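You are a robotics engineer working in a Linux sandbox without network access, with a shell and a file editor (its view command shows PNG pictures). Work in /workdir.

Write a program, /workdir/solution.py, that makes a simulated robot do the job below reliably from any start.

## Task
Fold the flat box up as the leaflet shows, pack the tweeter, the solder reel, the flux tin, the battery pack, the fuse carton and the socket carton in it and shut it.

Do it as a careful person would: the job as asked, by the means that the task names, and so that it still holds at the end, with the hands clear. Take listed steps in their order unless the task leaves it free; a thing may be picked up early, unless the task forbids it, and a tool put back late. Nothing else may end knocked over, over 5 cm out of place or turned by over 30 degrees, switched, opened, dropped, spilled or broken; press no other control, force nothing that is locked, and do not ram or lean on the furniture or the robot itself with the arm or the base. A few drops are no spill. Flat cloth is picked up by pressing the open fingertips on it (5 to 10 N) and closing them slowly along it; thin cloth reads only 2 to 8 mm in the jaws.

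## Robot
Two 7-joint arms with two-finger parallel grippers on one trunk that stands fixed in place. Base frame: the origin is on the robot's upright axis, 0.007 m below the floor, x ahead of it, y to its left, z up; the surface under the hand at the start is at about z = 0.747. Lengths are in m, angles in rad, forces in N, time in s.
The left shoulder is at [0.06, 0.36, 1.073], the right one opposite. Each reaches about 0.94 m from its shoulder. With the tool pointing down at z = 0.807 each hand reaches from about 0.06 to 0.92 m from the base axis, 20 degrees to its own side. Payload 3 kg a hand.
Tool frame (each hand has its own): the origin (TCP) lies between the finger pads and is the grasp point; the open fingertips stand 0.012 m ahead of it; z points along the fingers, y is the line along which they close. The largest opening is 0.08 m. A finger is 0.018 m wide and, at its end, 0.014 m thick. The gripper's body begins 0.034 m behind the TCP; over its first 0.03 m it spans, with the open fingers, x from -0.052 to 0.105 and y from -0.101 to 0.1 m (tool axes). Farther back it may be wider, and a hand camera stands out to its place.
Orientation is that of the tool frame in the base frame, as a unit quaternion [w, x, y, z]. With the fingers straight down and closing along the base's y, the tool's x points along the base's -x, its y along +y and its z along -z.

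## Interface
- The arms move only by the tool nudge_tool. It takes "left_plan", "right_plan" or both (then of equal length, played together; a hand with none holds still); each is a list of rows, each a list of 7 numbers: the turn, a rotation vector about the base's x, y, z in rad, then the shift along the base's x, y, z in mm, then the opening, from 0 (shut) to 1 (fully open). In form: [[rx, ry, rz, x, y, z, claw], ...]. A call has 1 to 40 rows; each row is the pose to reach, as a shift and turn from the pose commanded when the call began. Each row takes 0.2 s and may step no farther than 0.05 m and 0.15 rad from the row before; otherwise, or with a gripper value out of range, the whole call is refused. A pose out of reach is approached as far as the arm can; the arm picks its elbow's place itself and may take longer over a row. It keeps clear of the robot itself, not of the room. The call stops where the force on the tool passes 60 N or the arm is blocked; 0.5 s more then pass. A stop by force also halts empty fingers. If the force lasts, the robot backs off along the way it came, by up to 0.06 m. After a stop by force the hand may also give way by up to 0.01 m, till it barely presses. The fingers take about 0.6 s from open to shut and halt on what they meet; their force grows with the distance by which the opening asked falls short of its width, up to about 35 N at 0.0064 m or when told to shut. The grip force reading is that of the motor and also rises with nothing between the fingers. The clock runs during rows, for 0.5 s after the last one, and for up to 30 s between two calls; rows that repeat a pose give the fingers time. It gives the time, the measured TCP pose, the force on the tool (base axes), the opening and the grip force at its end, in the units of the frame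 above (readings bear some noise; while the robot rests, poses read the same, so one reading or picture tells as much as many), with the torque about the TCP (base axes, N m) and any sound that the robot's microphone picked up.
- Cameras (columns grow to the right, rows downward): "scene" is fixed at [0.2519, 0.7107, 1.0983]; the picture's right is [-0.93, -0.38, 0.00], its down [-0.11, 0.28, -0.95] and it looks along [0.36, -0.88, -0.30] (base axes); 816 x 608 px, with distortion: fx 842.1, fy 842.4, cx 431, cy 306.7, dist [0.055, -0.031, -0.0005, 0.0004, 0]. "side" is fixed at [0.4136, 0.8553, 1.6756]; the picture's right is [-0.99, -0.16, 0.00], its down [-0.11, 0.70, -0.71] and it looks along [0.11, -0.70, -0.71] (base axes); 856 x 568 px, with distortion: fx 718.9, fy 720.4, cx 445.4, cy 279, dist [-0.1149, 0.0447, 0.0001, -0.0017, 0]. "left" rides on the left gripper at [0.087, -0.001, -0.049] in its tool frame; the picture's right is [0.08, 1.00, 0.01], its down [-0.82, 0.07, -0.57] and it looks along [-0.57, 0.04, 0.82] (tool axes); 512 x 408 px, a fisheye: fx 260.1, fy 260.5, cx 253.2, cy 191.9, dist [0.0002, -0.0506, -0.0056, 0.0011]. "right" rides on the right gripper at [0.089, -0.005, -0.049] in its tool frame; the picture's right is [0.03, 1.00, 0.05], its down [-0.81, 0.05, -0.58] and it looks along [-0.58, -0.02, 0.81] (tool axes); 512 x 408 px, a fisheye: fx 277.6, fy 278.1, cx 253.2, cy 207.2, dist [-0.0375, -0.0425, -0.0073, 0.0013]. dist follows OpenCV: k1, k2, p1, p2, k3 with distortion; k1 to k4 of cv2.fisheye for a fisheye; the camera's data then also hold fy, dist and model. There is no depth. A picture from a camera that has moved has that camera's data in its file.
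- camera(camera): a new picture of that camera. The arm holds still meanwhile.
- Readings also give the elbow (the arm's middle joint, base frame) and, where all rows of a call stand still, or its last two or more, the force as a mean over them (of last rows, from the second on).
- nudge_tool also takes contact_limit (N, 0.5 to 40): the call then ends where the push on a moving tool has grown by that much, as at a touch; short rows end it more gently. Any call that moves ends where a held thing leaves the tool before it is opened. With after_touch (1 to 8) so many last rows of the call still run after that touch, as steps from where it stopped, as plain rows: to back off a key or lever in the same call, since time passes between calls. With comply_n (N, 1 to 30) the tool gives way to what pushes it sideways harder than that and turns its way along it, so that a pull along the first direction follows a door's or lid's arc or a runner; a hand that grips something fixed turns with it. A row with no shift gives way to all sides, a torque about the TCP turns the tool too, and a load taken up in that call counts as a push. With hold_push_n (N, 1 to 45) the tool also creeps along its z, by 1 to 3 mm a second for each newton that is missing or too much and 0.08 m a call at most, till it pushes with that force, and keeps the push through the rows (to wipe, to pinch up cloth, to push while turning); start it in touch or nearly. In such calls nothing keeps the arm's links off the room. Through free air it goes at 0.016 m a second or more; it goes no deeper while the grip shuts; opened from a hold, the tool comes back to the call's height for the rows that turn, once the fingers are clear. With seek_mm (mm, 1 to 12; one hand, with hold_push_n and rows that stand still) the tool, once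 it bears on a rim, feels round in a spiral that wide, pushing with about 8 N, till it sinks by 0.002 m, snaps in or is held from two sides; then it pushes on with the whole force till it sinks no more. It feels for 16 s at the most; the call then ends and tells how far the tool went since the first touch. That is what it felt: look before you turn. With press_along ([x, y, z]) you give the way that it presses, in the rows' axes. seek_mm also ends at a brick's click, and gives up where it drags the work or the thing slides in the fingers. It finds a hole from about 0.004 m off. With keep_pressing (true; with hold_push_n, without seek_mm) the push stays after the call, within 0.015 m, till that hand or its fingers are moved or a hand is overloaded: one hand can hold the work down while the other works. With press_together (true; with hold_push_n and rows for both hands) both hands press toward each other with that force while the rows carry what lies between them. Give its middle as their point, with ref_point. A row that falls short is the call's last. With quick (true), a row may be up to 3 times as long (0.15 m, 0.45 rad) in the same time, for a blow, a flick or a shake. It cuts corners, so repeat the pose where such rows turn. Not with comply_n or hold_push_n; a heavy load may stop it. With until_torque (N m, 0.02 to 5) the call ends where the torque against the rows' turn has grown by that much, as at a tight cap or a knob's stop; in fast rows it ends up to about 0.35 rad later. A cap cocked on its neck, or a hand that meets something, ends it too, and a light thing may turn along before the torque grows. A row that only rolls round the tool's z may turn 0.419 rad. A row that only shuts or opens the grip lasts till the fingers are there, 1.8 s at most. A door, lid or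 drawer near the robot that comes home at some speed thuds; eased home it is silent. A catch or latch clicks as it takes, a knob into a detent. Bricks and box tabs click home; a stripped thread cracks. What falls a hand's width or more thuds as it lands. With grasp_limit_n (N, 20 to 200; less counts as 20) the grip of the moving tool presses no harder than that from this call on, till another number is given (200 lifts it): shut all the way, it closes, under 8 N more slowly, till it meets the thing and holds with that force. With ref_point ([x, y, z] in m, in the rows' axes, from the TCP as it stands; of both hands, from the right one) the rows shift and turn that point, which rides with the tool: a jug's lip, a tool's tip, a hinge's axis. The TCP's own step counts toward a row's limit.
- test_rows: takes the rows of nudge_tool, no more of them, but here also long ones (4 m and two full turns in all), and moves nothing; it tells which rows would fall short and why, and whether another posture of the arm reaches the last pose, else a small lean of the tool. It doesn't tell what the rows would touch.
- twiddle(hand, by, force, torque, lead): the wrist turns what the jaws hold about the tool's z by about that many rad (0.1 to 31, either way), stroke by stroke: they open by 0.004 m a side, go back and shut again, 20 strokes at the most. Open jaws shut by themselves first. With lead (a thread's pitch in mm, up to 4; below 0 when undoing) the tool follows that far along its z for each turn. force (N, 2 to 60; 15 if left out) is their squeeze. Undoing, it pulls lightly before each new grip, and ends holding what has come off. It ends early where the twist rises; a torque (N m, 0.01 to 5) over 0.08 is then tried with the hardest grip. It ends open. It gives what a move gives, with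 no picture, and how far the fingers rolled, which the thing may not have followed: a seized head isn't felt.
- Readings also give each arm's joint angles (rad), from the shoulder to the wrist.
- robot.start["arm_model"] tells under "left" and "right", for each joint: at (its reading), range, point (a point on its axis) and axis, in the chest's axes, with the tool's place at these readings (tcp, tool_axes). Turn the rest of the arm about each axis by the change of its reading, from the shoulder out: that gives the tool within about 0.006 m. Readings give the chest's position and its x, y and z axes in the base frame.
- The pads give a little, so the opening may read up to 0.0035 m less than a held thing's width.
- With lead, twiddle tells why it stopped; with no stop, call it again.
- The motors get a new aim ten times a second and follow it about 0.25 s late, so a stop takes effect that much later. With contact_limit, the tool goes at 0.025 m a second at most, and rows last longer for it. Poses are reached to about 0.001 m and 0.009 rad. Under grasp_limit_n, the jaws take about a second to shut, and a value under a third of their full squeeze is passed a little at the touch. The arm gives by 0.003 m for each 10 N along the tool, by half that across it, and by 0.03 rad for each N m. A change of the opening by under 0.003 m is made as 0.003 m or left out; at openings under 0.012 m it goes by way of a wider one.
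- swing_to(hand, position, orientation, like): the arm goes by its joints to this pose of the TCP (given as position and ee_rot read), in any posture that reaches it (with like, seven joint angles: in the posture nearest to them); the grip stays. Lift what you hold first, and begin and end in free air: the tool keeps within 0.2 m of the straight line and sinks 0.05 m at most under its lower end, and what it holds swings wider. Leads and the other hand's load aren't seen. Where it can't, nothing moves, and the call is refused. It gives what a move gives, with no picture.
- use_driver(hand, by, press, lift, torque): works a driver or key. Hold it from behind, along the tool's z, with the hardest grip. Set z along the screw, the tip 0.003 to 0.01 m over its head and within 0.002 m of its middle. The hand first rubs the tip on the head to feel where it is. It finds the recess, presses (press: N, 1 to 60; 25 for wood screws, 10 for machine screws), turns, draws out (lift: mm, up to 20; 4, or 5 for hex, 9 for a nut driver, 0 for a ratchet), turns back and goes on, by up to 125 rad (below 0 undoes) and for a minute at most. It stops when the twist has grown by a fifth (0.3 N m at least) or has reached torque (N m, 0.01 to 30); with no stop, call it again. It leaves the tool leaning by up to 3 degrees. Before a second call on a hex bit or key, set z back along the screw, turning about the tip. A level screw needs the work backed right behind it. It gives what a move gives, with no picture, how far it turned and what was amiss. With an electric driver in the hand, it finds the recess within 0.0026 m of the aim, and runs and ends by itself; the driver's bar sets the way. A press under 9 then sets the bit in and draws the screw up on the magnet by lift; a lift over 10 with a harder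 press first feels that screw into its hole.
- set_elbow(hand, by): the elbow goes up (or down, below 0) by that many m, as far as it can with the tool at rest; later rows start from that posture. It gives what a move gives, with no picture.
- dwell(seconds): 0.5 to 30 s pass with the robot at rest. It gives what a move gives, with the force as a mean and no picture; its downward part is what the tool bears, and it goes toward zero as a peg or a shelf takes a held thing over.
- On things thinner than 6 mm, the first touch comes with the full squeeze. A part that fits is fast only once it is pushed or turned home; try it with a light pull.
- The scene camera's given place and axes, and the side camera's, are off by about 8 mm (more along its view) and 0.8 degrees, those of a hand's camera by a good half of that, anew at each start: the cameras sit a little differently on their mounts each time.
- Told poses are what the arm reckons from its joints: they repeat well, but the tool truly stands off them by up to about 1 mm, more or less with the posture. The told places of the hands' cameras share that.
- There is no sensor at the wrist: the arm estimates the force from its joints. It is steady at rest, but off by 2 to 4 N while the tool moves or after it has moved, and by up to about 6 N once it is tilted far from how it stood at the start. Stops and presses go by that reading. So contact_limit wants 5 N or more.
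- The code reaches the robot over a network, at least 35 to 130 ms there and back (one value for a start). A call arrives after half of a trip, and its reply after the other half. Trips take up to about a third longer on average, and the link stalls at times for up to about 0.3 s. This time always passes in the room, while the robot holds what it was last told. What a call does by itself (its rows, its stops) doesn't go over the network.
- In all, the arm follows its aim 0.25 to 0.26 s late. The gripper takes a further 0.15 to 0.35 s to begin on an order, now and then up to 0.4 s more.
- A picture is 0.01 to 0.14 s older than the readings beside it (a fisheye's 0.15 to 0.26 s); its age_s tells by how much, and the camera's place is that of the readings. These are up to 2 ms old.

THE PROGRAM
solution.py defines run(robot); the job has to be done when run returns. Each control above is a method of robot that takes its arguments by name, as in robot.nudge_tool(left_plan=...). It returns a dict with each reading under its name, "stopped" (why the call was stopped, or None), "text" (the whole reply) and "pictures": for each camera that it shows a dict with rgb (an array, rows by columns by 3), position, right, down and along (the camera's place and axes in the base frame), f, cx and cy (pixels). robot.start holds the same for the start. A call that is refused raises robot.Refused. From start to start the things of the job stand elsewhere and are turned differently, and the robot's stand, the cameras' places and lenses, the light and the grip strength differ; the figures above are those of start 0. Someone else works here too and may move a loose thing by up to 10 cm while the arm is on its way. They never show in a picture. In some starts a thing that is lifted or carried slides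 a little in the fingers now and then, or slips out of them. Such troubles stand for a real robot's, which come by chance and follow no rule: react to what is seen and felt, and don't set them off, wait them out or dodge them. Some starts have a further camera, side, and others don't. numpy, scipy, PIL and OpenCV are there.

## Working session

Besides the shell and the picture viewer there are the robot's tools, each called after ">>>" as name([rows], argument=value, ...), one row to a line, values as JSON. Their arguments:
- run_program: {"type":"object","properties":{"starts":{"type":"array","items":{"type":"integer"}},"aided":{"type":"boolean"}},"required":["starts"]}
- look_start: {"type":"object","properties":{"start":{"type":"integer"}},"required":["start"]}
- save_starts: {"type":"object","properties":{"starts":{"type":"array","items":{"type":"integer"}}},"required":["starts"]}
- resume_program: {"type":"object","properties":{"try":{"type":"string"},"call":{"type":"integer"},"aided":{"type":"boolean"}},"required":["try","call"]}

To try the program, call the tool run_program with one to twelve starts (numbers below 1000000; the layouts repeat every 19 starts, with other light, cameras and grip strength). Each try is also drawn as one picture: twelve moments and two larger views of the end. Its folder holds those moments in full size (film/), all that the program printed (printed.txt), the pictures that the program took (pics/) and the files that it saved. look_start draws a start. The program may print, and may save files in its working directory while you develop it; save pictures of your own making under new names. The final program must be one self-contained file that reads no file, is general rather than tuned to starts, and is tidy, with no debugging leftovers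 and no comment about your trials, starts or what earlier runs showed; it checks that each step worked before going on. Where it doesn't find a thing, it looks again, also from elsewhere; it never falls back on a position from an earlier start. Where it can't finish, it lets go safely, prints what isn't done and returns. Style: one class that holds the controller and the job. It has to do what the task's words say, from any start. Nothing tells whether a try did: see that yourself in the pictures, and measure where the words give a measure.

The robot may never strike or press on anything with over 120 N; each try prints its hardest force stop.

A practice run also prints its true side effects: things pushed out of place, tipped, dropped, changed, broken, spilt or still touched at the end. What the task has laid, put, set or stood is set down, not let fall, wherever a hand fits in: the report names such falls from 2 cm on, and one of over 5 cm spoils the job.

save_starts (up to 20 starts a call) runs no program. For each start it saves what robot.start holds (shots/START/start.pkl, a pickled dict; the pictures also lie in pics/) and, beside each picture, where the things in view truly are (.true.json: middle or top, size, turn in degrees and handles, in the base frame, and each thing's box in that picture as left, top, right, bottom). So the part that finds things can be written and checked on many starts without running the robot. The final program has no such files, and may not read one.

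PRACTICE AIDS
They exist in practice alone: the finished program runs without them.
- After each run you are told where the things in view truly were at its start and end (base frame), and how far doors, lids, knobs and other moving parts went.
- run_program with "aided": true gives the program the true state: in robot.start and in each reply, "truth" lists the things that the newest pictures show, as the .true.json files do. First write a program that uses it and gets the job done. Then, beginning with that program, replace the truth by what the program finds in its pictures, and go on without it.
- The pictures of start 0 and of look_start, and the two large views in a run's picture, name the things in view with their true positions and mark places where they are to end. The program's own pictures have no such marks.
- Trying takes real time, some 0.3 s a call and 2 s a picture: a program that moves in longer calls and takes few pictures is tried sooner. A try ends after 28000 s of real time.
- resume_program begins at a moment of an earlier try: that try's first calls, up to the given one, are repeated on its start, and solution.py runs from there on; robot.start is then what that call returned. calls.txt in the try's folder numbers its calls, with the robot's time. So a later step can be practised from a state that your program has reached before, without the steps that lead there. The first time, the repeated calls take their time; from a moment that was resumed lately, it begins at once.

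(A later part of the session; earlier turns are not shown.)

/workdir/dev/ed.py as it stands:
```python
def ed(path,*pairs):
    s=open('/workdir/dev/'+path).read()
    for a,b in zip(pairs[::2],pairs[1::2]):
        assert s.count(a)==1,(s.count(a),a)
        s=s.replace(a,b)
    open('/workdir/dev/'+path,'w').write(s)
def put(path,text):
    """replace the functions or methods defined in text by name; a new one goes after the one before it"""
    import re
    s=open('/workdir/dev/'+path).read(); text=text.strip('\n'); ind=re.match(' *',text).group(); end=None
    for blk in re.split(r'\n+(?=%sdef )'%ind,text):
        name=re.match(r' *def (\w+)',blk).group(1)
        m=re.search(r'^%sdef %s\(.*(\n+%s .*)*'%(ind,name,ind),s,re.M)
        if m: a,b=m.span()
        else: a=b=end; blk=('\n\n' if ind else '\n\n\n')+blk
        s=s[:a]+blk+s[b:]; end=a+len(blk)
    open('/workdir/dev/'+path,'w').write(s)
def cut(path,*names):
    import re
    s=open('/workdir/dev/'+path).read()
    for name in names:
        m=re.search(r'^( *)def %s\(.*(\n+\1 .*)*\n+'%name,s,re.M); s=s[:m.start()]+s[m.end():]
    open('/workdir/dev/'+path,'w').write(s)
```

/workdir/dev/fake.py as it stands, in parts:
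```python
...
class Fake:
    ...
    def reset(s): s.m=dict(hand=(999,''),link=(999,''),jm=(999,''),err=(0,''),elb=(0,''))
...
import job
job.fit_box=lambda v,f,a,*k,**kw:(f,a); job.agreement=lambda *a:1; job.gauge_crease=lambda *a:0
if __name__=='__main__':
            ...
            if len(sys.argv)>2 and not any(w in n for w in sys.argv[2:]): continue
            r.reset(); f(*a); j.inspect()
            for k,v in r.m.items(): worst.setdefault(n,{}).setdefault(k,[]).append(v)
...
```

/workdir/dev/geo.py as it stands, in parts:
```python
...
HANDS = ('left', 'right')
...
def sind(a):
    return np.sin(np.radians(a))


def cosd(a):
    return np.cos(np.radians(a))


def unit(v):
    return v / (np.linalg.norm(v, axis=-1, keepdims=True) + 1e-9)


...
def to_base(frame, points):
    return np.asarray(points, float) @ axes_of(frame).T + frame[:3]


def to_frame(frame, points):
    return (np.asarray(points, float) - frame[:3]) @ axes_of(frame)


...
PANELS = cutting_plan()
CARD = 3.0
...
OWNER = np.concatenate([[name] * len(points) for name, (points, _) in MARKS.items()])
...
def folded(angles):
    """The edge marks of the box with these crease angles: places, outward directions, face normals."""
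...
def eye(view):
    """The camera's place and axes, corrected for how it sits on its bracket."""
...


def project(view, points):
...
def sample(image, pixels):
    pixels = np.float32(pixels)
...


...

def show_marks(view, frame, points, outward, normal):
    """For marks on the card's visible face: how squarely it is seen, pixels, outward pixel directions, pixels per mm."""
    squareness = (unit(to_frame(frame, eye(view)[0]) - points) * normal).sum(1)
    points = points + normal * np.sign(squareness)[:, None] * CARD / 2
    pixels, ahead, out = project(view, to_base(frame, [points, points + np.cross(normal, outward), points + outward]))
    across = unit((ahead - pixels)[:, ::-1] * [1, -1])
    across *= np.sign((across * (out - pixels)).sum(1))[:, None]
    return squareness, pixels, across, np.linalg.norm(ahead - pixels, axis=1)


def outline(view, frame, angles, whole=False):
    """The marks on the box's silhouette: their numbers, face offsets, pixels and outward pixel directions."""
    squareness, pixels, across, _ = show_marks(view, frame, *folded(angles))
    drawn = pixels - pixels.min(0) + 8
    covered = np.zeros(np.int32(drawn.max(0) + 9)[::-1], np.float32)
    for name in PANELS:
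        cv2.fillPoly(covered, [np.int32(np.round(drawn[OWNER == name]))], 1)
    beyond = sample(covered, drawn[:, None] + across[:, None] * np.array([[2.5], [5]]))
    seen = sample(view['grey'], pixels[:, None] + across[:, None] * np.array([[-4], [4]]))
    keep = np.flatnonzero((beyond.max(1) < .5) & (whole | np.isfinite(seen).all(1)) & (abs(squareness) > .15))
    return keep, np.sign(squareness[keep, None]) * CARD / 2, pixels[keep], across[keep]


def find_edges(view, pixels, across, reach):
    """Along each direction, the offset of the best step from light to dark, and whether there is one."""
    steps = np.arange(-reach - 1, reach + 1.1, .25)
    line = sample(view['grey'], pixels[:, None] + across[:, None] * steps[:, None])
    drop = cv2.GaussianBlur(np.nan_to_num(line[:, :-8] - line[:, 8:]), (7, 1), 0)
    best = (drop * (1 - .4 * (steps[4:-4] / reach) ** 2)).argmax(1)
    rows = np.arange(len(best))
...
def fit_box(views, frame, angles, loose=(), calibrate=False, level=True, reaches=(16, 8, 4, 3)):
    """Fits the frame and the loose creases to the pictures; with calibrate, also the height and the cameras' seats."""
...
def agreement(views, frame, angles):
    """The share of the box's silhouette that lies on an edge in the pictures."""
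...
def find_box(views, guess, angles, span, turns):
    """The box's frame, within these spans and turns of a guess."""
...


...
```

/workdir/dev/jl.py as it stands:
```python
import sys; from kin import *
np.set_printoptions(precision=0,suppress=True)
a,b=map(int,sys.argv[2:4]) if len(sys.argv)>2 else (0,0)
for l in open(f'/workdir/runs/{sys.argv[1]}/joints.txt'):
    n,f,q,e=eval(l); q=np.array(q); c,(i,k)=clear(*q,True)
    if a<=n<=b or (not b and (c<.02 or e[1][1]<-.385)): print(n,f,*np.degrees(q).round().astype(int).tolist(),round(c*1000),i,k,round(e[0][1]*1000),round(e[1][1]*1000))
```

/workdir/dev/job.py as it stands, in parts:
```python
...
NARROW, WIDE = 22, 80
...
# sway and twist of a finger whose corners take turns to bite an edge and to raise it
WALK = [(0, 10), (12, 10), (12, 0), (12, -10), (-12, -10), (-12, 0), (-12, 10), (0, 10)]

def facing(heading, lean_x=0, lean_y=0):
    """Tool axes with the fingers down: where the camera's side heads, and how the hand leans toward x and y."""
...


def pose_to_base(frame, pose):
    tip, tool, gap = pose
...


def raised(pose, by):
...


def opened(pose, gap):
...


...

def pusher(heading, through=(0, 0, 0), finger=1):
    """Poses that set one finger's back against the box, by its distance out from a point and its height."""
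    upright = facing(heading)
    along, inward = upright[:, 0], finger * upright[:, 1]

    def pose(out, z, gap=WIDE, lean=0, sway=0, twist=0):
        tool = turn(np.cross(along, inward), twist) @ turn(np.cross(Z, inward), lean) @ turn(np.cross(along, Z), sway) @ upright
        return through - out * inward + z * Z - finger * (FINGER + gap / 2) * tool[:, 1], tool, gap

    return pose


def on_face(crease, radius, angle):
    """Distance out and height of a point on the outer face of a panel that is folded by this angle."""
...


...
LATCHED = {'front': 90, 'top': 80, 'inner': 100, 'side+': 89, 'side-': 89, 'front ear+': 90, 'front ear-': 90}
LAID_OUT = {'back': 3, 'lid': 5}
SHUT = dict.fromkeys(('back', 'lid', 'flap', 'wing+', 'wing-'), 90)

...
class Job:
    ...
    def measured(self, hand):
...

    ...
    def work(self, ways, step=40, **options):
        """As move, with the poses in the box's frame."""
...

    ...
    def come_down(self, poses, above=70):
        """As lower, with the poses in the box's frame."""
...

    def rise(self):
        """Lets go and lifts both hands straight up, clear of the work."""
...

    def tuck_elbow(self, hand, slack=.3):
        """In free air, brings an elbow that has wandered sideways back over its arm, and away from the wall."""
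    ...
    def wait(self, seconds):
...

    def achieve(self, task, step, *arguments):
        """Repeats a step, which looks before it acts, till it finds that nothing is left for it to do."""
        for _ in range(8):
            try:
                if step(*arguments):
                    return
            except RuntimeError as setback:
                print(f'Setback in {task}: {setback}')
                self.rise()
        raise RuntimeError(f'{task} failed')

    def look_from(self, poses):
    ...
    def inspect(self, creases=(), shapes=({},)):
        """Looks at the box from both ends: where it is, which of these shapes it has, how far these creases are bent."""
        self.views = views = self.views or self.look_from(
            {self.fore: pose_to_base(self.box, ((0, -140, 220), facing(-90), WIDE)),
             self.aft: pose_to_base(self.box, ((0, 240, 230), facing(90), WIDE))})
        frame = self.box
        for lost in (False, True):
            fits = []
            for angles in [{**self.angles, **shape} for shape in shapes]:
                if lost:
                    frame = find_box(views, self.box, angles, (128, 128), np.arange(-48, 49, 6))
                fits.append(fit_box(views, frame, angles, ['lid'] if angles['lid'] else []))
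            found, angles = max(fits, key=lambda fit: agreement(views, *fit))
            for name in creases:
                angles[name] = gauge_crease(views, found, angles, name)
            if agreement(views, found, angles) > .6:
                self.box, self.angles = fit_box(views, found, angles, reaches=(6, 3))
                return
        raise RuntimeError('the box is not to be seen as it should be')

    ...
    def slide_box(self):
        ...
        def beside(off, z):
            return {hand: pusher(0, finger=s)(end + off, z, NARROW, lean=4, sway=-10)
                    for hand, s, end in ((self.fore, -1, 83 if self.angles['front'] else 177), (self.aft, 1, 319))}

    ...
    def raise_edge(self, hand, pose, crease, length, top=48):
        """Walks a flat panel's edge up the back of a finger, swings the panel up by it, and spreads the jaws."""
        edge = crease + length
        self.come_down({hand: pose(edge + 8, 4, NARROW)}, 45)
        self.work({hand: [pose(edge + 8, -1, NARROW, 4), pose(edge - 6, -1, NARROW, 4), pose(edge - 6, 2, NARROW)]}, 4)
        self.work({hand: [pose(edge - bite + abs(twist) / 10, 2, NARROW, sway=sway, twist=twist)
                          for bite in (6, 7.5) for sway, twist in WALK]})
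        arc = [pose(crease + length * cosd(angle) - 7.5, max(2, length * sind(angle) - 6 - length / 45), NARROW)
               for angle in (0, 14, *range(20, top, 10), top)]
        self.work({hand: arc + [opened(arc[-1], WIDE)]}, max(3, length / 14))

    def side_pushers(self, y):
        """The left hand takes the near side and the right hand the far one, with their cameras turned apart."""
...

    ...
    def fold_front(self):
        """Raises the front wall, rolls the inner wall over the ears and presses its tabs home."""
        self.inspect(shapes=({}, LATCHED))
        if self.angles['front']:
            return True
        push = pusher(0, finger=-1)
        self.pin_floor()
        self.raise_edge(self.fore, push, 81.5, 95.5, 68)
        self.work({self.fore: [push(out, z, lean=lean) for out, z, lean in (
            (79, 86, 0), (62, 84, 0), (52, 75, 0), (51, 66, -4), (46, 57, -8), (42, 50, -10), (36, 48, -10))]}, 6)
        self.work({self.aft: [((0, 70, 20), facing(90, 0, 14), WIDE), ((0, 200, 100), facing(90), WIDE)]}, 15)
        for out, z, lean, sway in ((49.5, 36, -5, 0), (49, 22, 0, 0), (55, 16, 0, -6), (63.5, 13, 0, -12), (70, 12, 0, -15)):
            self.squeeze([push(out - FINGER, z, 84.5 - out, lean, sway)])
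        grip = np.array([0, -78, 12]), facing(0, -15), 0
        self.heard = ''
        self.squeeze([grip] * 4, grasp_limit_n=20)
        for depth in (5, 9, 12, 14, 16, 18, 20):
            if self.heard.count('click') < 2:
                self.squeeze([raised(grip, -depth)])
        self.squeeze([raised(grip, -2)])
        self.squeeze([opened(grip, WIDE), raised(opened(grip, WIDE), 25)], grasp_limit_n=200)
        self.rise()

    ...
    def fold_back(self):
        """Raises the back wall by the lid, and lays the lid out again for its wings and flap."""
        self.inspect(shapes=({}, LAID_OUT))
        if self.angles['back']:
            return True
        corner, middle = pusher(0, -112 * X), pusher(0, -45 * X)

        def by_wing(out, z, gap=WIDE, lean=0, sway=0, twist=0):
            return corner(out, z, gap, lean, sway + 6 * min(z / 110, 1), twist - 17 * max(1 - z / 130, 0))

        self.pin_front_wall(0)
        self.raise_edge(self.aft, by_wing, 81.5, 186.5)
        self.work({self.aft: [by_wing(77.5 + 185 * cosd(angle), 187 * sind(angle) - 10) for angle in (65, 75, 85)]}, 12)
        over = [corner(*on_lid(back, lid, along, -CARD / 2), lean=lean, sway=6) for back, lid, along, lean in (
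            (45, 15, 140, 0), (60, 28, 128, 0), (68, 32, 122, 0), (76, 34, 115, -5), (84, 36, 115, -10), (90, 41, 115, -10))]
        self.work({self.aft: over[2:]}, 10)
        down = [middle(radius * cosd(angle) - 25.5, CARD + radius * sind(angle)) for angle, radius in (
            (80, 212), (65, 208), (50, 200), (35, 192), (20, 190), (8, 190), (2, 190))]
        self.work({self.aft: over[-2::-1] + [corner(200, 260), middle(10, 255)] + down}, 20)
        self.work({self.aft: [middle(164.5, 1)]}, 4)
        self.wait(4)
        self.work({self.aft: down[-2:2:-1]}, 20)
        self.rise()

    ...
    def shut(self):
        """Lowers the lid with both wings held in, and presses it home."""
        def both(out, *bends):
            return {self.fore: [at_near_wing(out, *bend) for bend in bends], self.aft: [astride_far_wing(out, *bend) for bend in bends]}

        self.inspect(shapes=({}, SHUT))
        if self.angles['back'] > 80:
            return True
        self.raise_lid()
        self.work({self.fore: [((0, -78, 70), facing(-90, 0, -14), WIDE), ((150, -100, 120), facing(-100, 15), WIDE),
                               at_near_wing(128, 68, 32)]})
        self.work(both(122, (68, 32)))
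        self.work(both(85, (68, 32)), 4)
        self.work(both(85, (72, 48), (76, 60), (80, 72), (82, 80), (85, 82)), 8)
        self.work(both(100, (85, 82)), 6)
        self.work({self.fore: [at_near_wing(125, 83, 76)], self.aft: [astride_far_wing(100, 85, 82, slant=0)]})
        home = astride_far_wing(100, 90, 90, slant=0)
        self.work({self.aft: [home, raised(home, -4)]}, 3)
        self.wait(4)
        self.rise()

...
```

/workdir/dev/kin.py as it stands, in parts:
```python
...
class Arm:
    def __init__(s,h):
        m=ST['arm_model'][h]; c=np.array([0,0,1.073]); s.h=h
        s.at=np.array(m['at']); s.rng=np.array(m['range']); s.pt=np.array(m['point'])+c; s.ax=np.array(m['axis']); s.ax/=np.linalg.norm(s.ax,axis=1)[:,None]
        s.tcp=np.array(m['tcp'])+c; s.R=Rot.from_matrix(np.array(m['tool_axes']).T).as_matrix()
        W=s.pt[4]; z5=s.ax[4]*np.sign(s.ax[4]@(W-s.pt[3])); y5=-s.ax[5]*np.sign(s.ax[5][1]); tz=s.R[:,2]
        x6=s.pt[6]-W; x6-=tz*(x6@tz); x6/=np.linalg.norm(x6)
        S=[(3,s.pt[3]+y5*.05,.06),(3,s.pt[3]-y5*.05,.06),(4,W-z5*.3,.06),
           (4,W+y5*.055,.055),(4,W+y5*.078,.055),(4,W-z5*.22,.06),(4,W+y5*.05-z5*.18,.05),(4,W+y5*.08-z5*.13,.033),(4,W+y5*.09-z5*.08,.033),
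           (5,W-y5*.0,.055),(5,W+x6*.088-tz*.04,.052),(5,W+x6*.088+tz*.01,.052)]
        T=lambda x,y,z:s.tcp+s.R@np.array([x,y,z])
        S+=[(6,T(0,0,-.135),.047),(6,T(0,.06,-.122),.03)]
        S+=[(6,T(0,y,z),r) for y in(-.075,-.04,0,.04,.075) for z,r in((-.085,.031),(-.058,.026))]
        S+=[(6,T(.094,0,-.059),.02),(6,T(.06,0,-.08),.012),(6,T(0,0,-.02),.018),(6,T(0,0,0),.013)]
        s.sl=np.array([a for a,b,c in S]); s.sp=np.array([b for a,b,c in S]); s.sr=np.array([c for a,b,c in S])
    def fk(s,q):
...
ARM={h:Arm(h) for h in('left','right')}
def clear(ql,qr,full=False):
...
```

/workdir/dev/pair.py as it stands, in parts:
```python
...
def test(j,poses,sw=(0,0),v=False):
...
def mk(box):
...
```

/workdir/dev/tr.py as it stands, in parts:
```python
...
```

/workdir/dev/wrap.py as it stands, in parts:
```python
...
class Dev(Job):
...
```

```bash
cd /workdir/dev; grep -n -A8 "def gap" lib.py | cut -c1-220; python - <<'E'
from kin import *
import glob
np.set_printoptions(precision=0,suppress=True,linewidth=200)
def segs(h,q):
    p,R,P,A=ARM[h].fk(np.array(q)); t=np.linspace(0,1,12)[:,None]
    W=P[4]; F=p-R[:,2]*.21
    return [P[3]+(W-P[3])*t,W+(F-W)*t,F+(p-F)*t,W+(p-W)*t]
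def D(q):
    return np.array([[np.linalg.norm(a[:,None]-b[None],axis=2).min() for b in segs('right',q[1])] for a in segs('left',q[0])])*1000
ok=[]
for d in glob.glob('/workdir/runs/057*'):
    for l in open(d+'/joints.txt'):
        n,f,q,e=eval(l)
        if d.endswith('t8') and n in(112,124,151,177,178): print(n,D(q).ravel(),round(clear(*np.array(q))*1000),np.degrees(q[1]))
        else: ok.append(D(q).ravel())
print('ok ',np.min(ok,axis=0))
print(ARM['left'].pt*1000,ARM['left'].tcp*1000)
E
```

```text
16:def gap(a,b):
17-    A,B=[p+SPH[:,:3]@R.T for p,R,g in(a,b)]
18-    return (np.linalg.norm(A[:,None]-B[None],axis=2)-SPH[:,3,None]-SPH[None,:,3]).min(),np.linalg.norm(a[0]-a[1][:,2]*210-b[0]+b[1][:,2]*210)
19-class Dev:
20-    def __init__(s,robot,box=None):
21-        s.r=robot; s.last=robot.start
22-        if 'left_position' not in s.last: s.last=robot.dwell(seconds=.5)
23-        s.p={};s.R={};s.g={};s.seen={}
24-        for h in H: s.sync(h); s.g[h]=s.last[h+'_finger_gap']*1000
112 [257. 272. 322. 272. 169. 189. 248. 189. 169. 187. 248. 187. 239. 239. 253. 230.] 42 [ 24.  51.   7.  92.   3.  30. -61.]
124 [288. 317. 367. 317. 206. 234. 284. 234. 205. 220. 272. 220. 253. 253. 272. 241.] 74 [ 25.  54.   6.  86.   5.  34. -62.]
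151 [250. 270. 324. 270. 163. 186. 247. 186. 163. 183. 246. 183. 235. 236. 251. 227.] 40 [ 26.  54.   5.  86.   7.  33. -63.]
177 [222. 263. 331. 263. 143. 179. 253. 179. 143. 179. 253. 179. 222. 245. 265. 244.] 49 [ 25.  57.   4.  81.   6.  36. -62.]
178 [217. 258. 324. 258. 137. 173. 246. 173. 137. 173. 246. 173. 217. 237. 259. 237.] 43 [ 25.  56.   4.  82.   6.  35. -61.]
ok  [205. 232. 243. 232. 126. 167. 210. 167. 126. 163. 137. 137. 201. 207. 137. 137.]
[[  60.  360. 1073.]
 [  60.  360. 1073.]
 [  99.  349. 1386.]
 [ 176.  321. 1376.]
 [ 535.  186. 1293.]
 [ 535.  186. 1293.]
 [ 617.  154. 1185.]] [ 617.  154. 1085.]
```

```bash
cd /workdir; cat > solution.py <<'E'
import sys; sys.path.insert(0,'/workdir/dev')
from wrap import *
import re
def run(robot):
    j=Dev(robot,'057_start8/98',111)
    for h,d in(('left',(1,0,0)),('left',(0,0,3)),('left',(0,-2,0)),('left',(0,2,0)),('left',(1,2,0)),('left',(1,0,1)),('right',(-1,0,0)),('right',(0,0,3))):
        r=robot.test_rows(**{h+'_plan':[[0,0,0,*(np.array(d)*2.*k).tolist(),.3] for k in range(1,41)]})
        print(h,d,r['text'][:200].replace('\n','|'))
    print(r['text'][-300:])
E
python dev/jl.py 057_start8 122 124 2>/dev/null || (cd dev; python jl.py 057_start8 122 124)
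```

```text
122 lower [20, 12, 17, 149, 19, 16, -76] [25, 53, 6, 88, 5, 32, -61] 90 23 22 288 -225
123 pin [20, 12, 17, 149, 19, 16, -76] [24, 54, 6, 86, 5, 34, -62] 94 23 22 288 -226
124 lower [32, 16, 8, 144, 4, 17, -59] [25, 54, 6, 86, 5, 34, -62] 74 23 22 262 -226
```

>>> resume_program(try="057_start8", call=111, aided=true)

```text
start 8: the program ran to its end; ended at 172 s after 8 calls; force stops 0; side effects: spares is still touched; spares right side is still touched; picture: runs/058_start8/film.png
truly, at the start (base frame, m): flat box middle [0.703, -0.104, 0.742], turned 169.0 degrees; tweeter middle [0.631, 0.235, 0.752], turned 167.0 degrees; flat box inside top [0.703, -0.105, 0.744], turned 169.0 degrees; solder reel middle [0.512, -0.144, 0.75], turned -46.0 degrees; flux tin middle [0.809, 0.163, 0.75], turned -119.0 degrees; battery pack middle [0.541, 0.021, 0.749], turned 165.0 degrees; fuse carton middle [0.91, -0.404, 0.751], turned -100.0 degrees; socket carton middle [0.65, -0.462, 0.751], turned -39.0 degrees; flat box right lid wing middle [0.558, -0.286, 0.742], turned to 0.0 degrees (shut 90.0, open 0.0); flat box lid middle [0.666, -0.303, 0.742], turned to 0.0 degrees (shut 90.0, open 0.0); flat box right front ear middle [0.606, 0.023, 0.742], turned to -0.0 degrees (shut 90.0, open 0.0); flat box right back ear middle [0.568, -0.184, 0.742], turned to 0.0 degrees (shut 90.0, open 0.0); flat box lid flap middle [0.649, -0.396, 0.742], turned to 0.0 degrees (shut 90.0, open 0.0); flat box inner wall middle [0.732, 0.049, 0.742], turned to 0.0 degrees (shut 90.0, open 0.0); flat box back wall middle [0.684, -0.206, 0.742], turned to -0.0 degrees (shut 90.0, open 0.0); flat box wall top middle [0.727, 0.024, 0.742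], turned to -0.0 degrees (shut 90.0, open 0.0)
truly, at the end (base frame, m): flat box middle [0.566, 0.02, 0.742], turned 176.0 degrees; tweeter middle [0.655, 0.26, 0.752], turned 167.0 degrees; flat box inside top [0.566, 0.019, 0.744], turned 176.0 degrees; solder reel middle [0.51, -0.439, 0.75], turned -66.0 degrees; flux tin middle [0.809, 0.163, 0.75], turned -119.0 degrees; battery pack middle [0.545, 0.3, 0.749], turned 172.0 degrees; fuse carton middle [0.91, -0.404, 0.751], turned -100.0 degrees; socket carton middle [0.686, -0.5, 0.751], turned -13.0 degrees; flat box left side middle [0.685, 0.011, 0.742], turned to 0.0 degrees (shut 90.0, open 0.0); flat box right side middle [0.448, 0.029, 0.746], turned to 9.3 degrees (shut 90.0, open 0.0); flat box left back ear middle [0.677, -0.092, 0.742], turned to 0.0 degrees (shut 90.0, open 0.0); flat box left front ear middle [0.693, 0.118, 0.742], turned to 0.0 degrees (shut 90.0, open 0.0); flat box right front ear middle [0.456, 0.136, 0.746], turned to 0.0 degrees (shut 90.0, open 0.0); flat box right back ear middle [0.44, -0.074, 0.746], turned to 0.0 degrees (shut 90.0, open 0.0); flat box back wall middle [0.558, -0.084, 0.742], turned to 0.0 degrees (shut 90.0, open 0.0); flat box front wall middle [0.574, 0.124, 0.742], turned to 0.0 degrees (shut 90.0, open 0.0)
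truly, parts that move: flat box right lid wing turns from 90 (shut) to 0 (open) degrees: 0 at the start, 0 to 0 on the way, 0 at the end; flat box lid turns from 90 (shut) to 0 (open) degrees: 0 at the start, 0 to 0 on the way, 0 at the end; flat box right front ear turns from 90 (shut) to 0 (open) degrees: -0 at the start, -0 to -0 on the way, 0 at the end; flat box right back ear turns from 90 (shut) to 0 (open) degrees: 0 at the start, 0 to 0 on the way, 0 at the end; flat box lid flap turns from 90 (shut) to 0 (open) degrees: 0 at the start, 0 to 0 on the way, -0 at the end; flat box inner wall turns from 90 (shut) to 0 (open) degrees: 0 at the start, 0 to 0 on the way, 0 at the end; flat box back wall turns from 90 (shut) to 0 (open) degrees: -0 at the start, -0 to -0 on the way, 0 at the end; flat box wall top turns from 90 (shut) to 0 (open) degrees: -0 at the start, -0 to -0 on the way, -0 at the end
left (1, 0, 0) left hand would fall short: row 19, 20, 21, 22, 23, 24, 25, 26, 27, 28, 29, 30, 31, 32, 33, 34, 35, 36, 37, 38, 39, 40 (row 19: the arm would meet the other arm; short by 0.004 m and 0.0 rad; no clear
left (0, 0, 3) left hand would fall short: row 7, 8, 9, 10, 11, 12, 13, 14, 15, 16, 17, 18, 19, 20, 21, 22, 23, 24, 25, 26, 27, 28, 29, 30, 31, 32, 33, 34, 35, 36, 37, 38, 39, 40 (row 7: the arm would meet the other
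left (0, -2, 0) every row is in reach
left (0, 2, 0) every row is in reach
left (1, 2, 0) every row is in reach
left (1, 0, 1) left hand would fall short: row 11, 12, 13, 14, 15, 16, 17, 18, 19, 20, 21, 22, 23, 24, 25, 26, 27, 28, 29, 30, 31, 32, 33, 34, 35, 36, 37, 38, 39, 40 (row 11: the arm would meet the other arm; short 
right (-1, 0, 0) every row is in reach
right (0, 0, 3) every row is in reach
every row is in reach
```

```bash
cd /workdir; ls runs/058_start8/film runs/057_start13/film; python -c "
import cv2,numpy as np,glob
a=cv2.imread(sorted(glob.glob('runs/058_start8/film/*'))[-1]); b=cv2.imread('runs/053_start18/film/01_25s.png')
print(a.shape,b.shape); cv2.imwrite('dev/a.png',np.hstack([cv2.resize(i,(600,450)) for i in(a,b)]))"
```

```text
runs/057_start13/film:
00_0s.png
01_24s.png
02_51s.png
03_68s.png
04_91s.png
05_118s.png
06_159s.png
07_203s.png
08_259s.png
09_306s.png
10_384s.png
11_452s.png

runs/058_start8/film:
00_0s.png
01_14s.png
02_33s.png
03_44s.png
04_57s.png
05_70s.png
06_90s.png
07_102s.png
08_115s.png
09_130s.png
10_158s.png
11_172s.png
(400, 640, 3) (400, 640, 3)
```

View /workdir/dev/a.png

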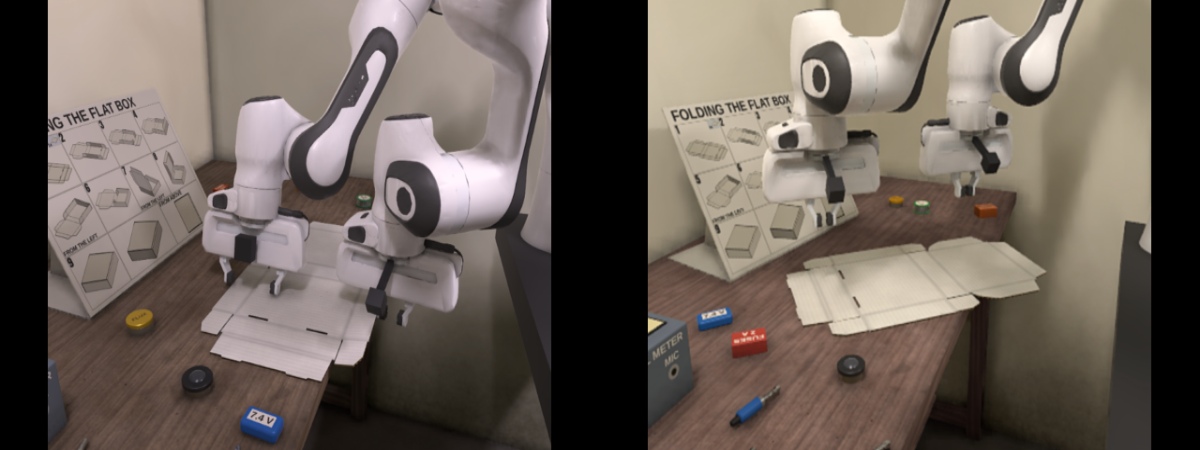

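```bash
cd /workdir/dev
python - <<'E'
from ed import *
ed('kin.py',"y5=-s.ax[5]*np.sign(s.ax[5][1]);","m=1 if h=='left' else -1; y5=-m*s.ax[5]*np.sign(s.ax[5][1]);","s.R@np.array([x,y,z])","s.R@np.array([x,m*y,z])")
E
for n in 111 112 124 151 177 178; do python jl.py 057_start8 $n $n; done; for s in 1 13 18; do echo $s; python jl.py 057_start$s | head -2; done
python - <<'E'
from pair import *
print('left near, right far; rows y, cols x')
for y in(150,60,0,-60,-120,-180,-240):
    row=[]
    for x in(470,510,540,570):
        j=mk((x,y,180)); P=j.side_pushers(0); L,R=P['left'],P['right']; hold=dict(lean=2.5,sway=-10)
        row.append((min(test(j,{'left':p,'right':R(48,3,**hold)}) for p in(L(150,49,NARROW),L(90,27),L(132,2,NARROW,sway=12),L(130,70,NARROW))),min(test(j,{'right':p,'left':L(48,3,**hold)}) for p in(R(90,27),R(132,2,NARROW,sway=12,twist=10),R(132,2,NARROW,sway=12,twist=-10),R(132,2,NARROW,sway=-12)))))
    print(y,row)
E
```

```text
111 raise_edge [33, 27, 8, 140, -15, 14, -49] [24, 51, 7, 92, 3, 30, -61] 24 10 8 232 -228
112 raise_edge [33, 25, 8, 138, -11, 18, -43] [24, 51, 7, 92, 3, 30, -61] 8 10 8 238 -228
124 lower [32, 16, 8, 144, 4, 17, -59] [25, 54, 6, 86, 5, 34, -62] 20 13 4 262 -226
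151 raise_edge [33, 26, 7, 135, -9, 19, -47] [26, 54, 5, 86, 7, 33, -63] 3 10 8 236 -223
177 raise_edge [71, 35, -26, 127, 13, 30, -54] [25, 57, 4, 81, 6, 36, -62] 5 10 7 143 -224
178 rise [71, 34, -26, 127, 12, 31, -54] [25, 56, 4, 82, 6, 35, -61] -4 10 7 147 -224
1
113 raise_edge [75, 17, -19, 153, 23, 12, -51] [33, 45, 6, 102, 7, 26, -65] 13 13 4 208 -198
114 fold_side [75, 17, -19, 153, 23, 12, -51] [33, 45, 6, 102, 7, 25, -65] 13 13 4 208 -198
13
129 raise_edge [44, 40, 7, 117, 7, 15, -40] [24, 52, -1, 90, 1, 38, -74] 14 10 7 167 -241
130 raise_edge [44, 40, 8, 117, 7, 15, -40] [10, 53, 14, 90, -18, 39, -53] 17 10 8 167 -288
18
66 raise_edge [36, 20, 7, 148, -13, 13, -29] [30, 50, 7, 94, 5, 29, -65] 8 10 8 241 -201
67 fold_side [36, 20, 7, 148, -13, 13, -29] [30, 50, 7, 94, 5, 29, -65] 8 10 8 241 -201
left near, right far; rows y, cols x
150 [(-7, -7), (-8, -999), (-9, -999), (-10, -999)]
60 [(-10, -14), (-11, -20), (-10, -24), (-10, -999)]
0 [(-10, -14), (-9, -20), (-9, -27), (-8, -37)]
-60 [(-6, -12), (-5, -17), (-4, -26), (-4, -37)]
-120 [(0, -7), (2, -13), (3, -21), (-5, -30)]
-180 [(9, 1), (10, -5), (4, -13), (-6, -20)]
-240 [(16, 12), (16, 5), (6, -1), (-5, -8)]
```

```bash
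cd /workdir/dev; python - <<'E'
from pair import *
for D,sw in((30,0),(60,0),(60,.15),(85,0)):
  print('offset',D,sw)
  for y in(90,20,-110,-200):
    row=[]
    for x in(470,520,560):
        j=mk((x,y,180)); L,R=j.side_pushers(-D/2)['left'],j.side_pushers(D/2)['right']; hold=dict(lean=2.5,sway=-14)
        row.append((min(test(j,{'left':p,'right':R(48,3,**hold)},(0,sw)) for p in(L(150,49,NARROW,sway=-3),L(90,27,sway=-3),L(132,2,NARROW,sway=9))),min(test(j,{'right':p,'left':L(48,3,**hold)},(0,sw)) for p in(R(90,27,sway=-3),R(132,2,NARROW,sway=9,twist=10),R(132,2,NARROW,sway=9,twist=-10),R(132,2,NARROW,sway=-15)))))
    print(y,row)
E
```

```text
offset 30 0
90 [(22, 25), (21, 17), (15, -999)]
20 [(19, 16), (18, 8), (18, 2)]
-110 [(20, 6), (21, -1), (22, -7)]
-200 [(30, 7), (30, 1), (30, -4)]
offset 60 0
90 [(38, 37), (35, 33), (29, 31)]
20 [(36, 33), (35, 29), (30, 23)]
-110 [(33, 21), (33, 14), (33, 8)]
-200 [(38, 16), (39, 10), (38, 5)]
offset 60 0.15
90 [(39, 40), (38, 36), (33, 32)]
20 [(37, 36), (37, 33), (31, 30)]
-110 [(32, 27), (32, 19), (32, 14)]
-200 [(36, 19), (36, 12), (36, 7)]
offset 85 0
90 [(49, 49), (48, 45), (44, 42)]
20 [(46, 44), (46, 41), (42, 38)]
-110 [(46, 35), (46, 29), (46, 24)]
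-200 [(49, 28), (50, 22), (49, 17)]
```

```bash
cd /workdir/dev; python - <<'E'
from pair import *
D=60
j=mk((520,-170,180)); L,R=j.side_pushers(-D/2)['left'],j.side_pushers(D/2)['right']; hold=dict(lean=2.5,sway=-14)
PR=(R(90,27,sway=-3),R(90,27,sway=-10),R(132,2,NARROW,sway=9,twist=10),R(132,2,NARROW,sway=9,twist=-10),R(132,2,NARROW,sway=-15))
PL=(L(150,49,NARROW,sway=-10),L(90,27,sway=-10),L(132,2,NARROW,sway=9,twist=10),L(132,2,NARROW,sway=9,twist=-10))
print([test(j,{'right':p,'left':L(48,3,**hold)},v=True) for p in PR])
for box in((520,-170,180),(560,-195,176),(520,60,186),(511,-110,186)):
  j=mk(box)
  for psi in(-30,0,30):
    print(box,psi,[test(j,{'right':p,'left':pusher(-90+psi,np.array([55,-D/2,0]))(-7,3,**hold)}) for p in PR],[test(j,{'left':p,'right':pusher(90+psi,np.array([-55,D/2,0]))(-7,3,**hold)}) for p in PL])
E
```

```text
10 4 [429.4 -77.3 996.5] [ 561.4 -153.1  988.7] [ 315.5 -302.5 1268.2]
10 4 [429.4 -77.3 996.5] [ 569.8 -167.9  995. ] [ 319.9 -326.8 1268. ]
10 8 [429.4 -77.3 996.5] [ 523.  -128.1 1019.9] [ 325.1 -265.3 1238.6]
10 8 [429.4 -77.3 996.5] [ 511.1 -123.1 1015.2] [ 320.7 -258.2 1241.3]
13 4 [ 484.1 -107.5  872.7] [ 589.3 -180.4  973.9] [ 338.6 -346.3 1243. ]
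[45, 60, 24, 11, 78]
(520, -170, 180) -30 [21, 37, 1, -11, 62] [32, 23, 25, 12]
(520, -170, 180) 0 [45, 60, 24, 11, 78] [57, 44, 58, 48]
(520, -170, 180) 30 [55, 70, 38, 26, 88] [71, 56, 77, 68]
(560, -195, 176) -30 [22, 38, -1, -13, 62] [32, 23, 25, 12]
(560, -195, 176) 0 [44, 60, 20, 7, 78] [57, 44, 57, 44]
(560, -195, 176) 30 [51, 70, 31, 19, 87] [70, 55, 74, 62]
(520, 60, 186) -30 [33, 49, 22, 11, 62] [43, 38, 15, -1]
(520, 60, 186) 0 [50, 64, 33, 22, 77] [56, 45, 38, 22]
(520, 60, 186) 30 [54, 66, 35, 23, 82] [64, 52, 50, 36]
(511, -110, 186) -30 [22, 38, 1, -12, 62] [32, 23, 24, 12]
(511, -110, 186) 0 [45, 60, 22, 9, 78] [56, 43, 57, 46]
(511, -110, 186) 30 [53, 70, 35, 22, 87] [70, 55, 76, 64]
```

```bash
cd /workdir/dev; python - <<'E'
from ed import *
cut('geo.py','gauge_crease','show_marks')
put('geo.py','''
def outline(view, frame, angles, whole=False):
    """The marks on the box's silhouette: their numbers, face offsets, pixels and outward pixel directions."""
    points, outward, normal = folded(angles)
    squareness = (unit(to_frame(frame, eye(view)[0]) - points) * normal).sum(1)
    offset = np.sign(squareness)[:, None] * CARD / 2
    points = points + normal * offset
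    pixels, ahead, out = project(view, to_base(frame, [points, points + np.cross(normal, outward), points + outward]))
    across = unit((ahead - pixels)[:, ::-1] * [1, -1])
    across *= np.sign((across * (out - pixels)).sum(1))[:, None]
    drawn = pixels - pixels.min(0) + 8
    covered = np.zeros(np.int32(drawn.max(0) + 9)[::-1], np.float32)
    for name in PANELS:
        cv2.fillPoly(covered, [np.int32(np.round(drawn[OWNER == name]))], 1)
    beyond = sample(covered, drawn[:, None] + across[:, None] * np.array([[2.5], [5]]))
    seen = sample(view['grey'], pixels[:, None] + across[:, None] * np.array([[-4], [4]]))
    keep = np.flatnonzero((beyond.max(1) < .5) & (whole | np.isfinite(seen).all(1)) & (abs(squareness) > .15))
    return keep, offset[keep], pixels[keep], across[keep]
''')
put('job.py','''
    def inspect(self, expected=None):
        """Looks at the box from both ends, for its place and shape. Returns whether these creases are as expected."""
        self.views = views = self.views or self.look_from(
            {self.fore: pose_to_base(self.box, ((20, -140, 220), facing(-60), WIDE)),
             self.aft: pose_to_base(self.box, ((-45, 240, 230), facing(95), WIDE))})
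        expected = expected or {}
        shapes = [self.angles] + [{**self.angles, **expected}] * bool(expected)
        loose = list({*expected, *['lid'] * bool(self.angles['lid'])})
        for search in (False, True):
            frames = [find_box(views, self.box, shape, (128, 128), np.arange(-48, 49, 6)) if search else self.box for shape in shapes]
            frame, angles = max((fit_box(views, *guess, loose) for guess in zip(frames, shapes)), key=lambda fit: agreement(views, *fit))
            if agreement(views, frame, angles) > (.5 if search else .75):
                self.box, self.angles = frame, angles
                return all(angles[name] > .75 * angle for name, angle in expected.items())
        raise RuntimeError('the box was not found')

    def pin(self, hand, pose, force=20):
        """Holds the box down, with fingertips that touch it in this pose."""
        self.come_down({hand: raised(pose, 5)}, 60)
        unloaded = self.reply[hand + '_contact_force'][2]
        self.work({hand: [raised(pose, -9)]}, 4)
        missing = force + unloaded - self.reply[hand + '_contact_force'][2]
        if missing > 3:
            self.work({hand: [raised(pose, -9 - min(missing / 1.7, 8))]}, 4)

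    def crease(self, expected, fold, *arguments):
        """Makes a fold, unless its creases are seen to rest as expected."""
        if self.inspect(expected):
            return True
        fold(*arguments)

    def raise_edge(self, hand, pose, crease, length, top=48):
        """Walks a flat panel's edge up the back of a finger, swings the panel up by it, and spreads the jaws.

        Short panels need a firm push, which is gauged by how far the arm flexes.
        """
        edge, flex = crease + length, np.clip(280 / length, 3, 5.5)
        bite = 2 * flex
        self.come_down({hand: pose(edge + 8, 4, NARROW)}, 45)
        self.work({hand: [pose(edge + 8, -1, NARROW, 4), pose(edge - 6, -1, NARROW, 4), pose(edge - 6, 2, NARROW)]}, 4)
        for _ in range(3 if length < 50 else 2):
            self.work({hand: [pose(edge - bite + abs(twist) / 10, 2, NARROW, sway=sway, twist=twist) for sway, twist in WALK]})
            bite += np.clip(2 * (flex - np.linalg.norm((self.measured(hand)[0] - self.aim[hand][0])[:2])), 0, flex / 2)
        arc = [pose(crease + length * cosd(angle) - np.interp(angle, (20, 48), (bite, 7.5)),
                    max(2, length * sind(angle) - 6 - length / 45), NARROW) for angle in (0, 14, *range(20, top, 10), top)]
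        self.work({hand: arc + [opened(arc[-1], WIDE)]}, max(3, length / 14))

    def side_pusher(self, hand, y, stagger=0, swivel=0):
        """The left hand takes the near side and the right hand the far one; they lean apart, for their wrists to pass."""
        mirror, s = (1 if each == 'left' else -1 for each in (self.fore, hand))
        return pusher(mirror * (swivel - 90 * s), (y - mirror * s * stagger) * Y, mirror, -13)

    def fold_side(self, s, y, crease, length):
        """Folds up a side wall or a wing with one hand, while the other holds the blank down across from it."""
        hand, other = HANDS[::s]
        push, hold = self.side_pusher(hand, y, 28), self.side_pusher(other, y, 48, 20)(52, CARD + 1, lean=2.5)
        ready = {each: [self.side_pusher(each, y, 70)(135 - gap / 2, 90, gap)] for each, gap in ((hand, NARROW), (other, WIDE))}
        self.work(ready)
        for each in HANDS:
            self.tuck_elbow(each)
        self.pin(other, hold, 28)
        self.raise_edge(hand, push, crease, length)
        self.wait(1)
        self.work({hand: [push(crease + 33, length - 14, NARROW)] * 3}, 8)
        self.work({hand: [push(crease + 35, 55, NARROW)] + ready[hand], other: [raised(hold, 55)] + ready[other]}, 20)

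    def set_sides(self):
        """Bends both side walls far over, so that they spring back upright."""
        push = {hand: self.side_pusher(hand, 0) for hand in HANDS}
        start = {hand: pose(138, 27, NARROW) for hand, pose in push.items()}
        self.come_down(start, 70)
        self.work({hand: [pose(120, 31, NARROW), pose(88, 33)] for hand, pose in push.items()}, 5)
        arcs = {hand: [pose(*on_face(96.5, 36, angle), lean=-6) for angle in np.linspace(105, 153, 5)] for hand, pose in push.items()}
        self.work(arcs, 5)
        self.wait(4)
        self.work({hand: arc[::-1] + [raised(start[hand], z) for z in (8, 8, 8, 70)] for hand, arc in arcs.items()}, 12)

    def steps(self):
        return [('finding the box', self.survey),
                ('moving the box within reach', self.slide_box),
                ('folding the near side', self.crease, {'side+': 50}, self.fold_side, 1, 0, 96.5, 45.5),
                ('folding the far side', self.crease, {'side-': 50}, self.fold_side, -1, 0, 96.5, 45.5),
                ('setting the sides upright', self.crease, {'side+': 88, 'side-': 88}, self.set_sides),
                ('folding the near front ear', self.crease, {'front ear+': 80}, self.fold_ear, 1, -1, 138),
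                ('folding the far front ear', self.crease, {'front ear-': 80}, self.fold_ear, -1, -1, 138),
                ('locking the front wall', self.crease, LATCHED, self.fold_front),
                ('folding the near back ear', self.crease, {'back ear+': 92}, self.fold_ear, 1, 1, 157),
                ('folding the far back ear', self.crease, {'back ear-': 92}, self.fold_ear, -1, 1, 157),
                ('folding the back wall', self.crease, {'lid': 8}, self.fold_back),
                ('folding the near wing', self.crease, {'wing+': 55}, self.fold_side, 1, 220, 92, 38),
                ('folding the far wing', self.crease, {'wing-': 55}, self.fold_side, -1, 220, 92, 38),
                ('folding the flap', self.crease, {'flap': 94}, self.fold_flap),
                ('packing the parts', self.pack),
                ('shutting the lid', self.crease, SHUT, self.shut)]
''')
ed('job.py',"""        self.inspect(shapes=({}, LATCHED))
        if self.angles['front']:
            return True
""","","""        self.inspect(shapes=({}, LAID_OUT))
        if self.angles['back']:
            return True
""","","""        self.inspect(shapes=({}, SHUT))
        if self.angles['back'] > 80:
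            return True
""","","LAID_OUT = {'back': 3, 'lid': 5}\n","",
"(55, 16, 0, -6), (63.5, 13, 0, -12), (70, 12, 0, -15)","(55, 16, 0, 6), (63.5, 13, 0, 12), (70, 12, 0, 15)",
"WALK = [(0, 10), (12, 10), (12, 0), (12, -10), (-12, -10), (-12, 0), (-12, 10), (0, 10)]","WALK = [(-13, 10), (7, 10), (7, 0), (7, -10), (-13, -10), (-13, 0)]",
"def pusher(heading, through=(0, 0, 0), finger=1):","def pusher(heading, through=(0, 0, 0), finger=1, usual_sway=0):",
"def pose(out, z, gap=WIDE, lean=0, sway=0, twist=0):","def pose(out, z, gap=WIDE, lean=0, sway=usual_sway, twist=0):",
"self.work({hand: [pose(edge + 8, -1, NARROW, 4), pose(edge - 6, -1, NARROW, 4), pose(edge - 6, 2, NARROW)]}, 4)","self.work({hand: [pose(edge + 8, -1, NARROW, 4, 0), pose(edge - 6, -1, NARROW, 4, 0), pose(edge - 6, 2, NARROW, 0, 0)]}, 4)",
"WALK = [(-13, 10), (7, 10), (7, 0), (7, -10), (-13, -10), (-13, 0)]","WALK = [(0, 10), (7, 10), (7, 0), (7, -10), (-13, -10), (-13, 0), (-13, 10), (0, 10)]",
"max(2, length * sind(angle) - 6 - length / 45), NARROW) for angle in (0, 14, *range(20, top, 10), top)]","max(2, length * sind(angle) - 6 - length / 45), NARROW, sway=0)\n               for angle in (0, 14, *range(20, top, 10), top)]",
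"""                print(f'Setback in {task}: {setback}')
                self.rise()
""","""                print(f'Setback in {task}: {setback}')
                with suppress(RuntimeError):
                    self.rise()
""","83 if self.angles['front'] else 177","177")
ed('geo.py',"import cv2\n","from contextlib import suppress\n\nimport cv2\n")
ed('fake.py',"; job.gauge_crease=lambda *a:0","","r.reset(); f(*a); j.inspect()","r.reset(); a[1](*a[2:]); j.inspect()")
ed('tr.py',"f(*a); j.inspect()","a[1](*a[2:]); j.inspect()")
E
python fake.py "[(470,60,186),(490,60,173),(510,60,180),(540,40,187),(561,20,176),(511,-110,6),(490,-110,-5)]"
```

```text
he near side link=[25, 28, 25, 22, 25, 39, 34]@raise_edge:494 jm=[7, 11, 13, 19, 23, 31, 23]@fold_side:516
the far side link=[-3, 13, 13, 12, 23, 21, 23]@raise_edge:494 jm=[7, 11, 13, 18, 24, 31, 23]@fold_side:516
ides upright elb=[-328, -345, -324, -313, -326, -361, -387]@look_from:41
ar front ear link=[-46, -38, -38, -8, -8, -5, -45]@fold_ear:557 jm=[6, 11, 13, 17, 24, 12, 5]@lower:186 elb=[-327, -345, -324, -313, -325, -370, -386]@look_from:41
ar front ear link=[-15, 5, -1, -14, -3, 34, 0]@fold_ear:557
e front wall link=[-3, -5, -3, -14, -6, 43, -3]@fold_front:569 elb=[-327, -351, -322, -309, -322, -368, -386]@look_from:41
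ear back ear link=[19, 20, 25, 10, 37, 18, 18]@fold_ear:557
far back ear link=[-39, -16, -13, -4, 3, -7, -27]@fold_ear:557
he back wall link=[14, 21, 22, 31, 47, 14, 0]@fold_back:606
he near wing link=[39, 35, 42, 28, 39, 13, 13]@raise_edge:494 jm=[22, 25, 28, 34, 41, 6, 9]@fold_side:516 elb=[-328, -340, -322, -328, -321, -359, -389]@look_from:41
the far wing link=[19, 20, 15, 12, 12, -39, -5]@raise_edge:494 jm=[22, 25, 28, 34, 41, 6, 9]@fold_side:516
ing the flap link=[-4, -13, -12, -15, -23, -1, -22]@raise_edge:494
ting the lid link=[15, -16, 30, 10, 32, -21, -5]@look_from:41 jm=[2, 0, 6, 14, 16, 0, 0]@shut:672 err=[0, -177, 0, 0, 0, -155, 0]@look_from:41 elb=[-328, -343, -325, -300, -333, -366, -412]@look_from:41
```

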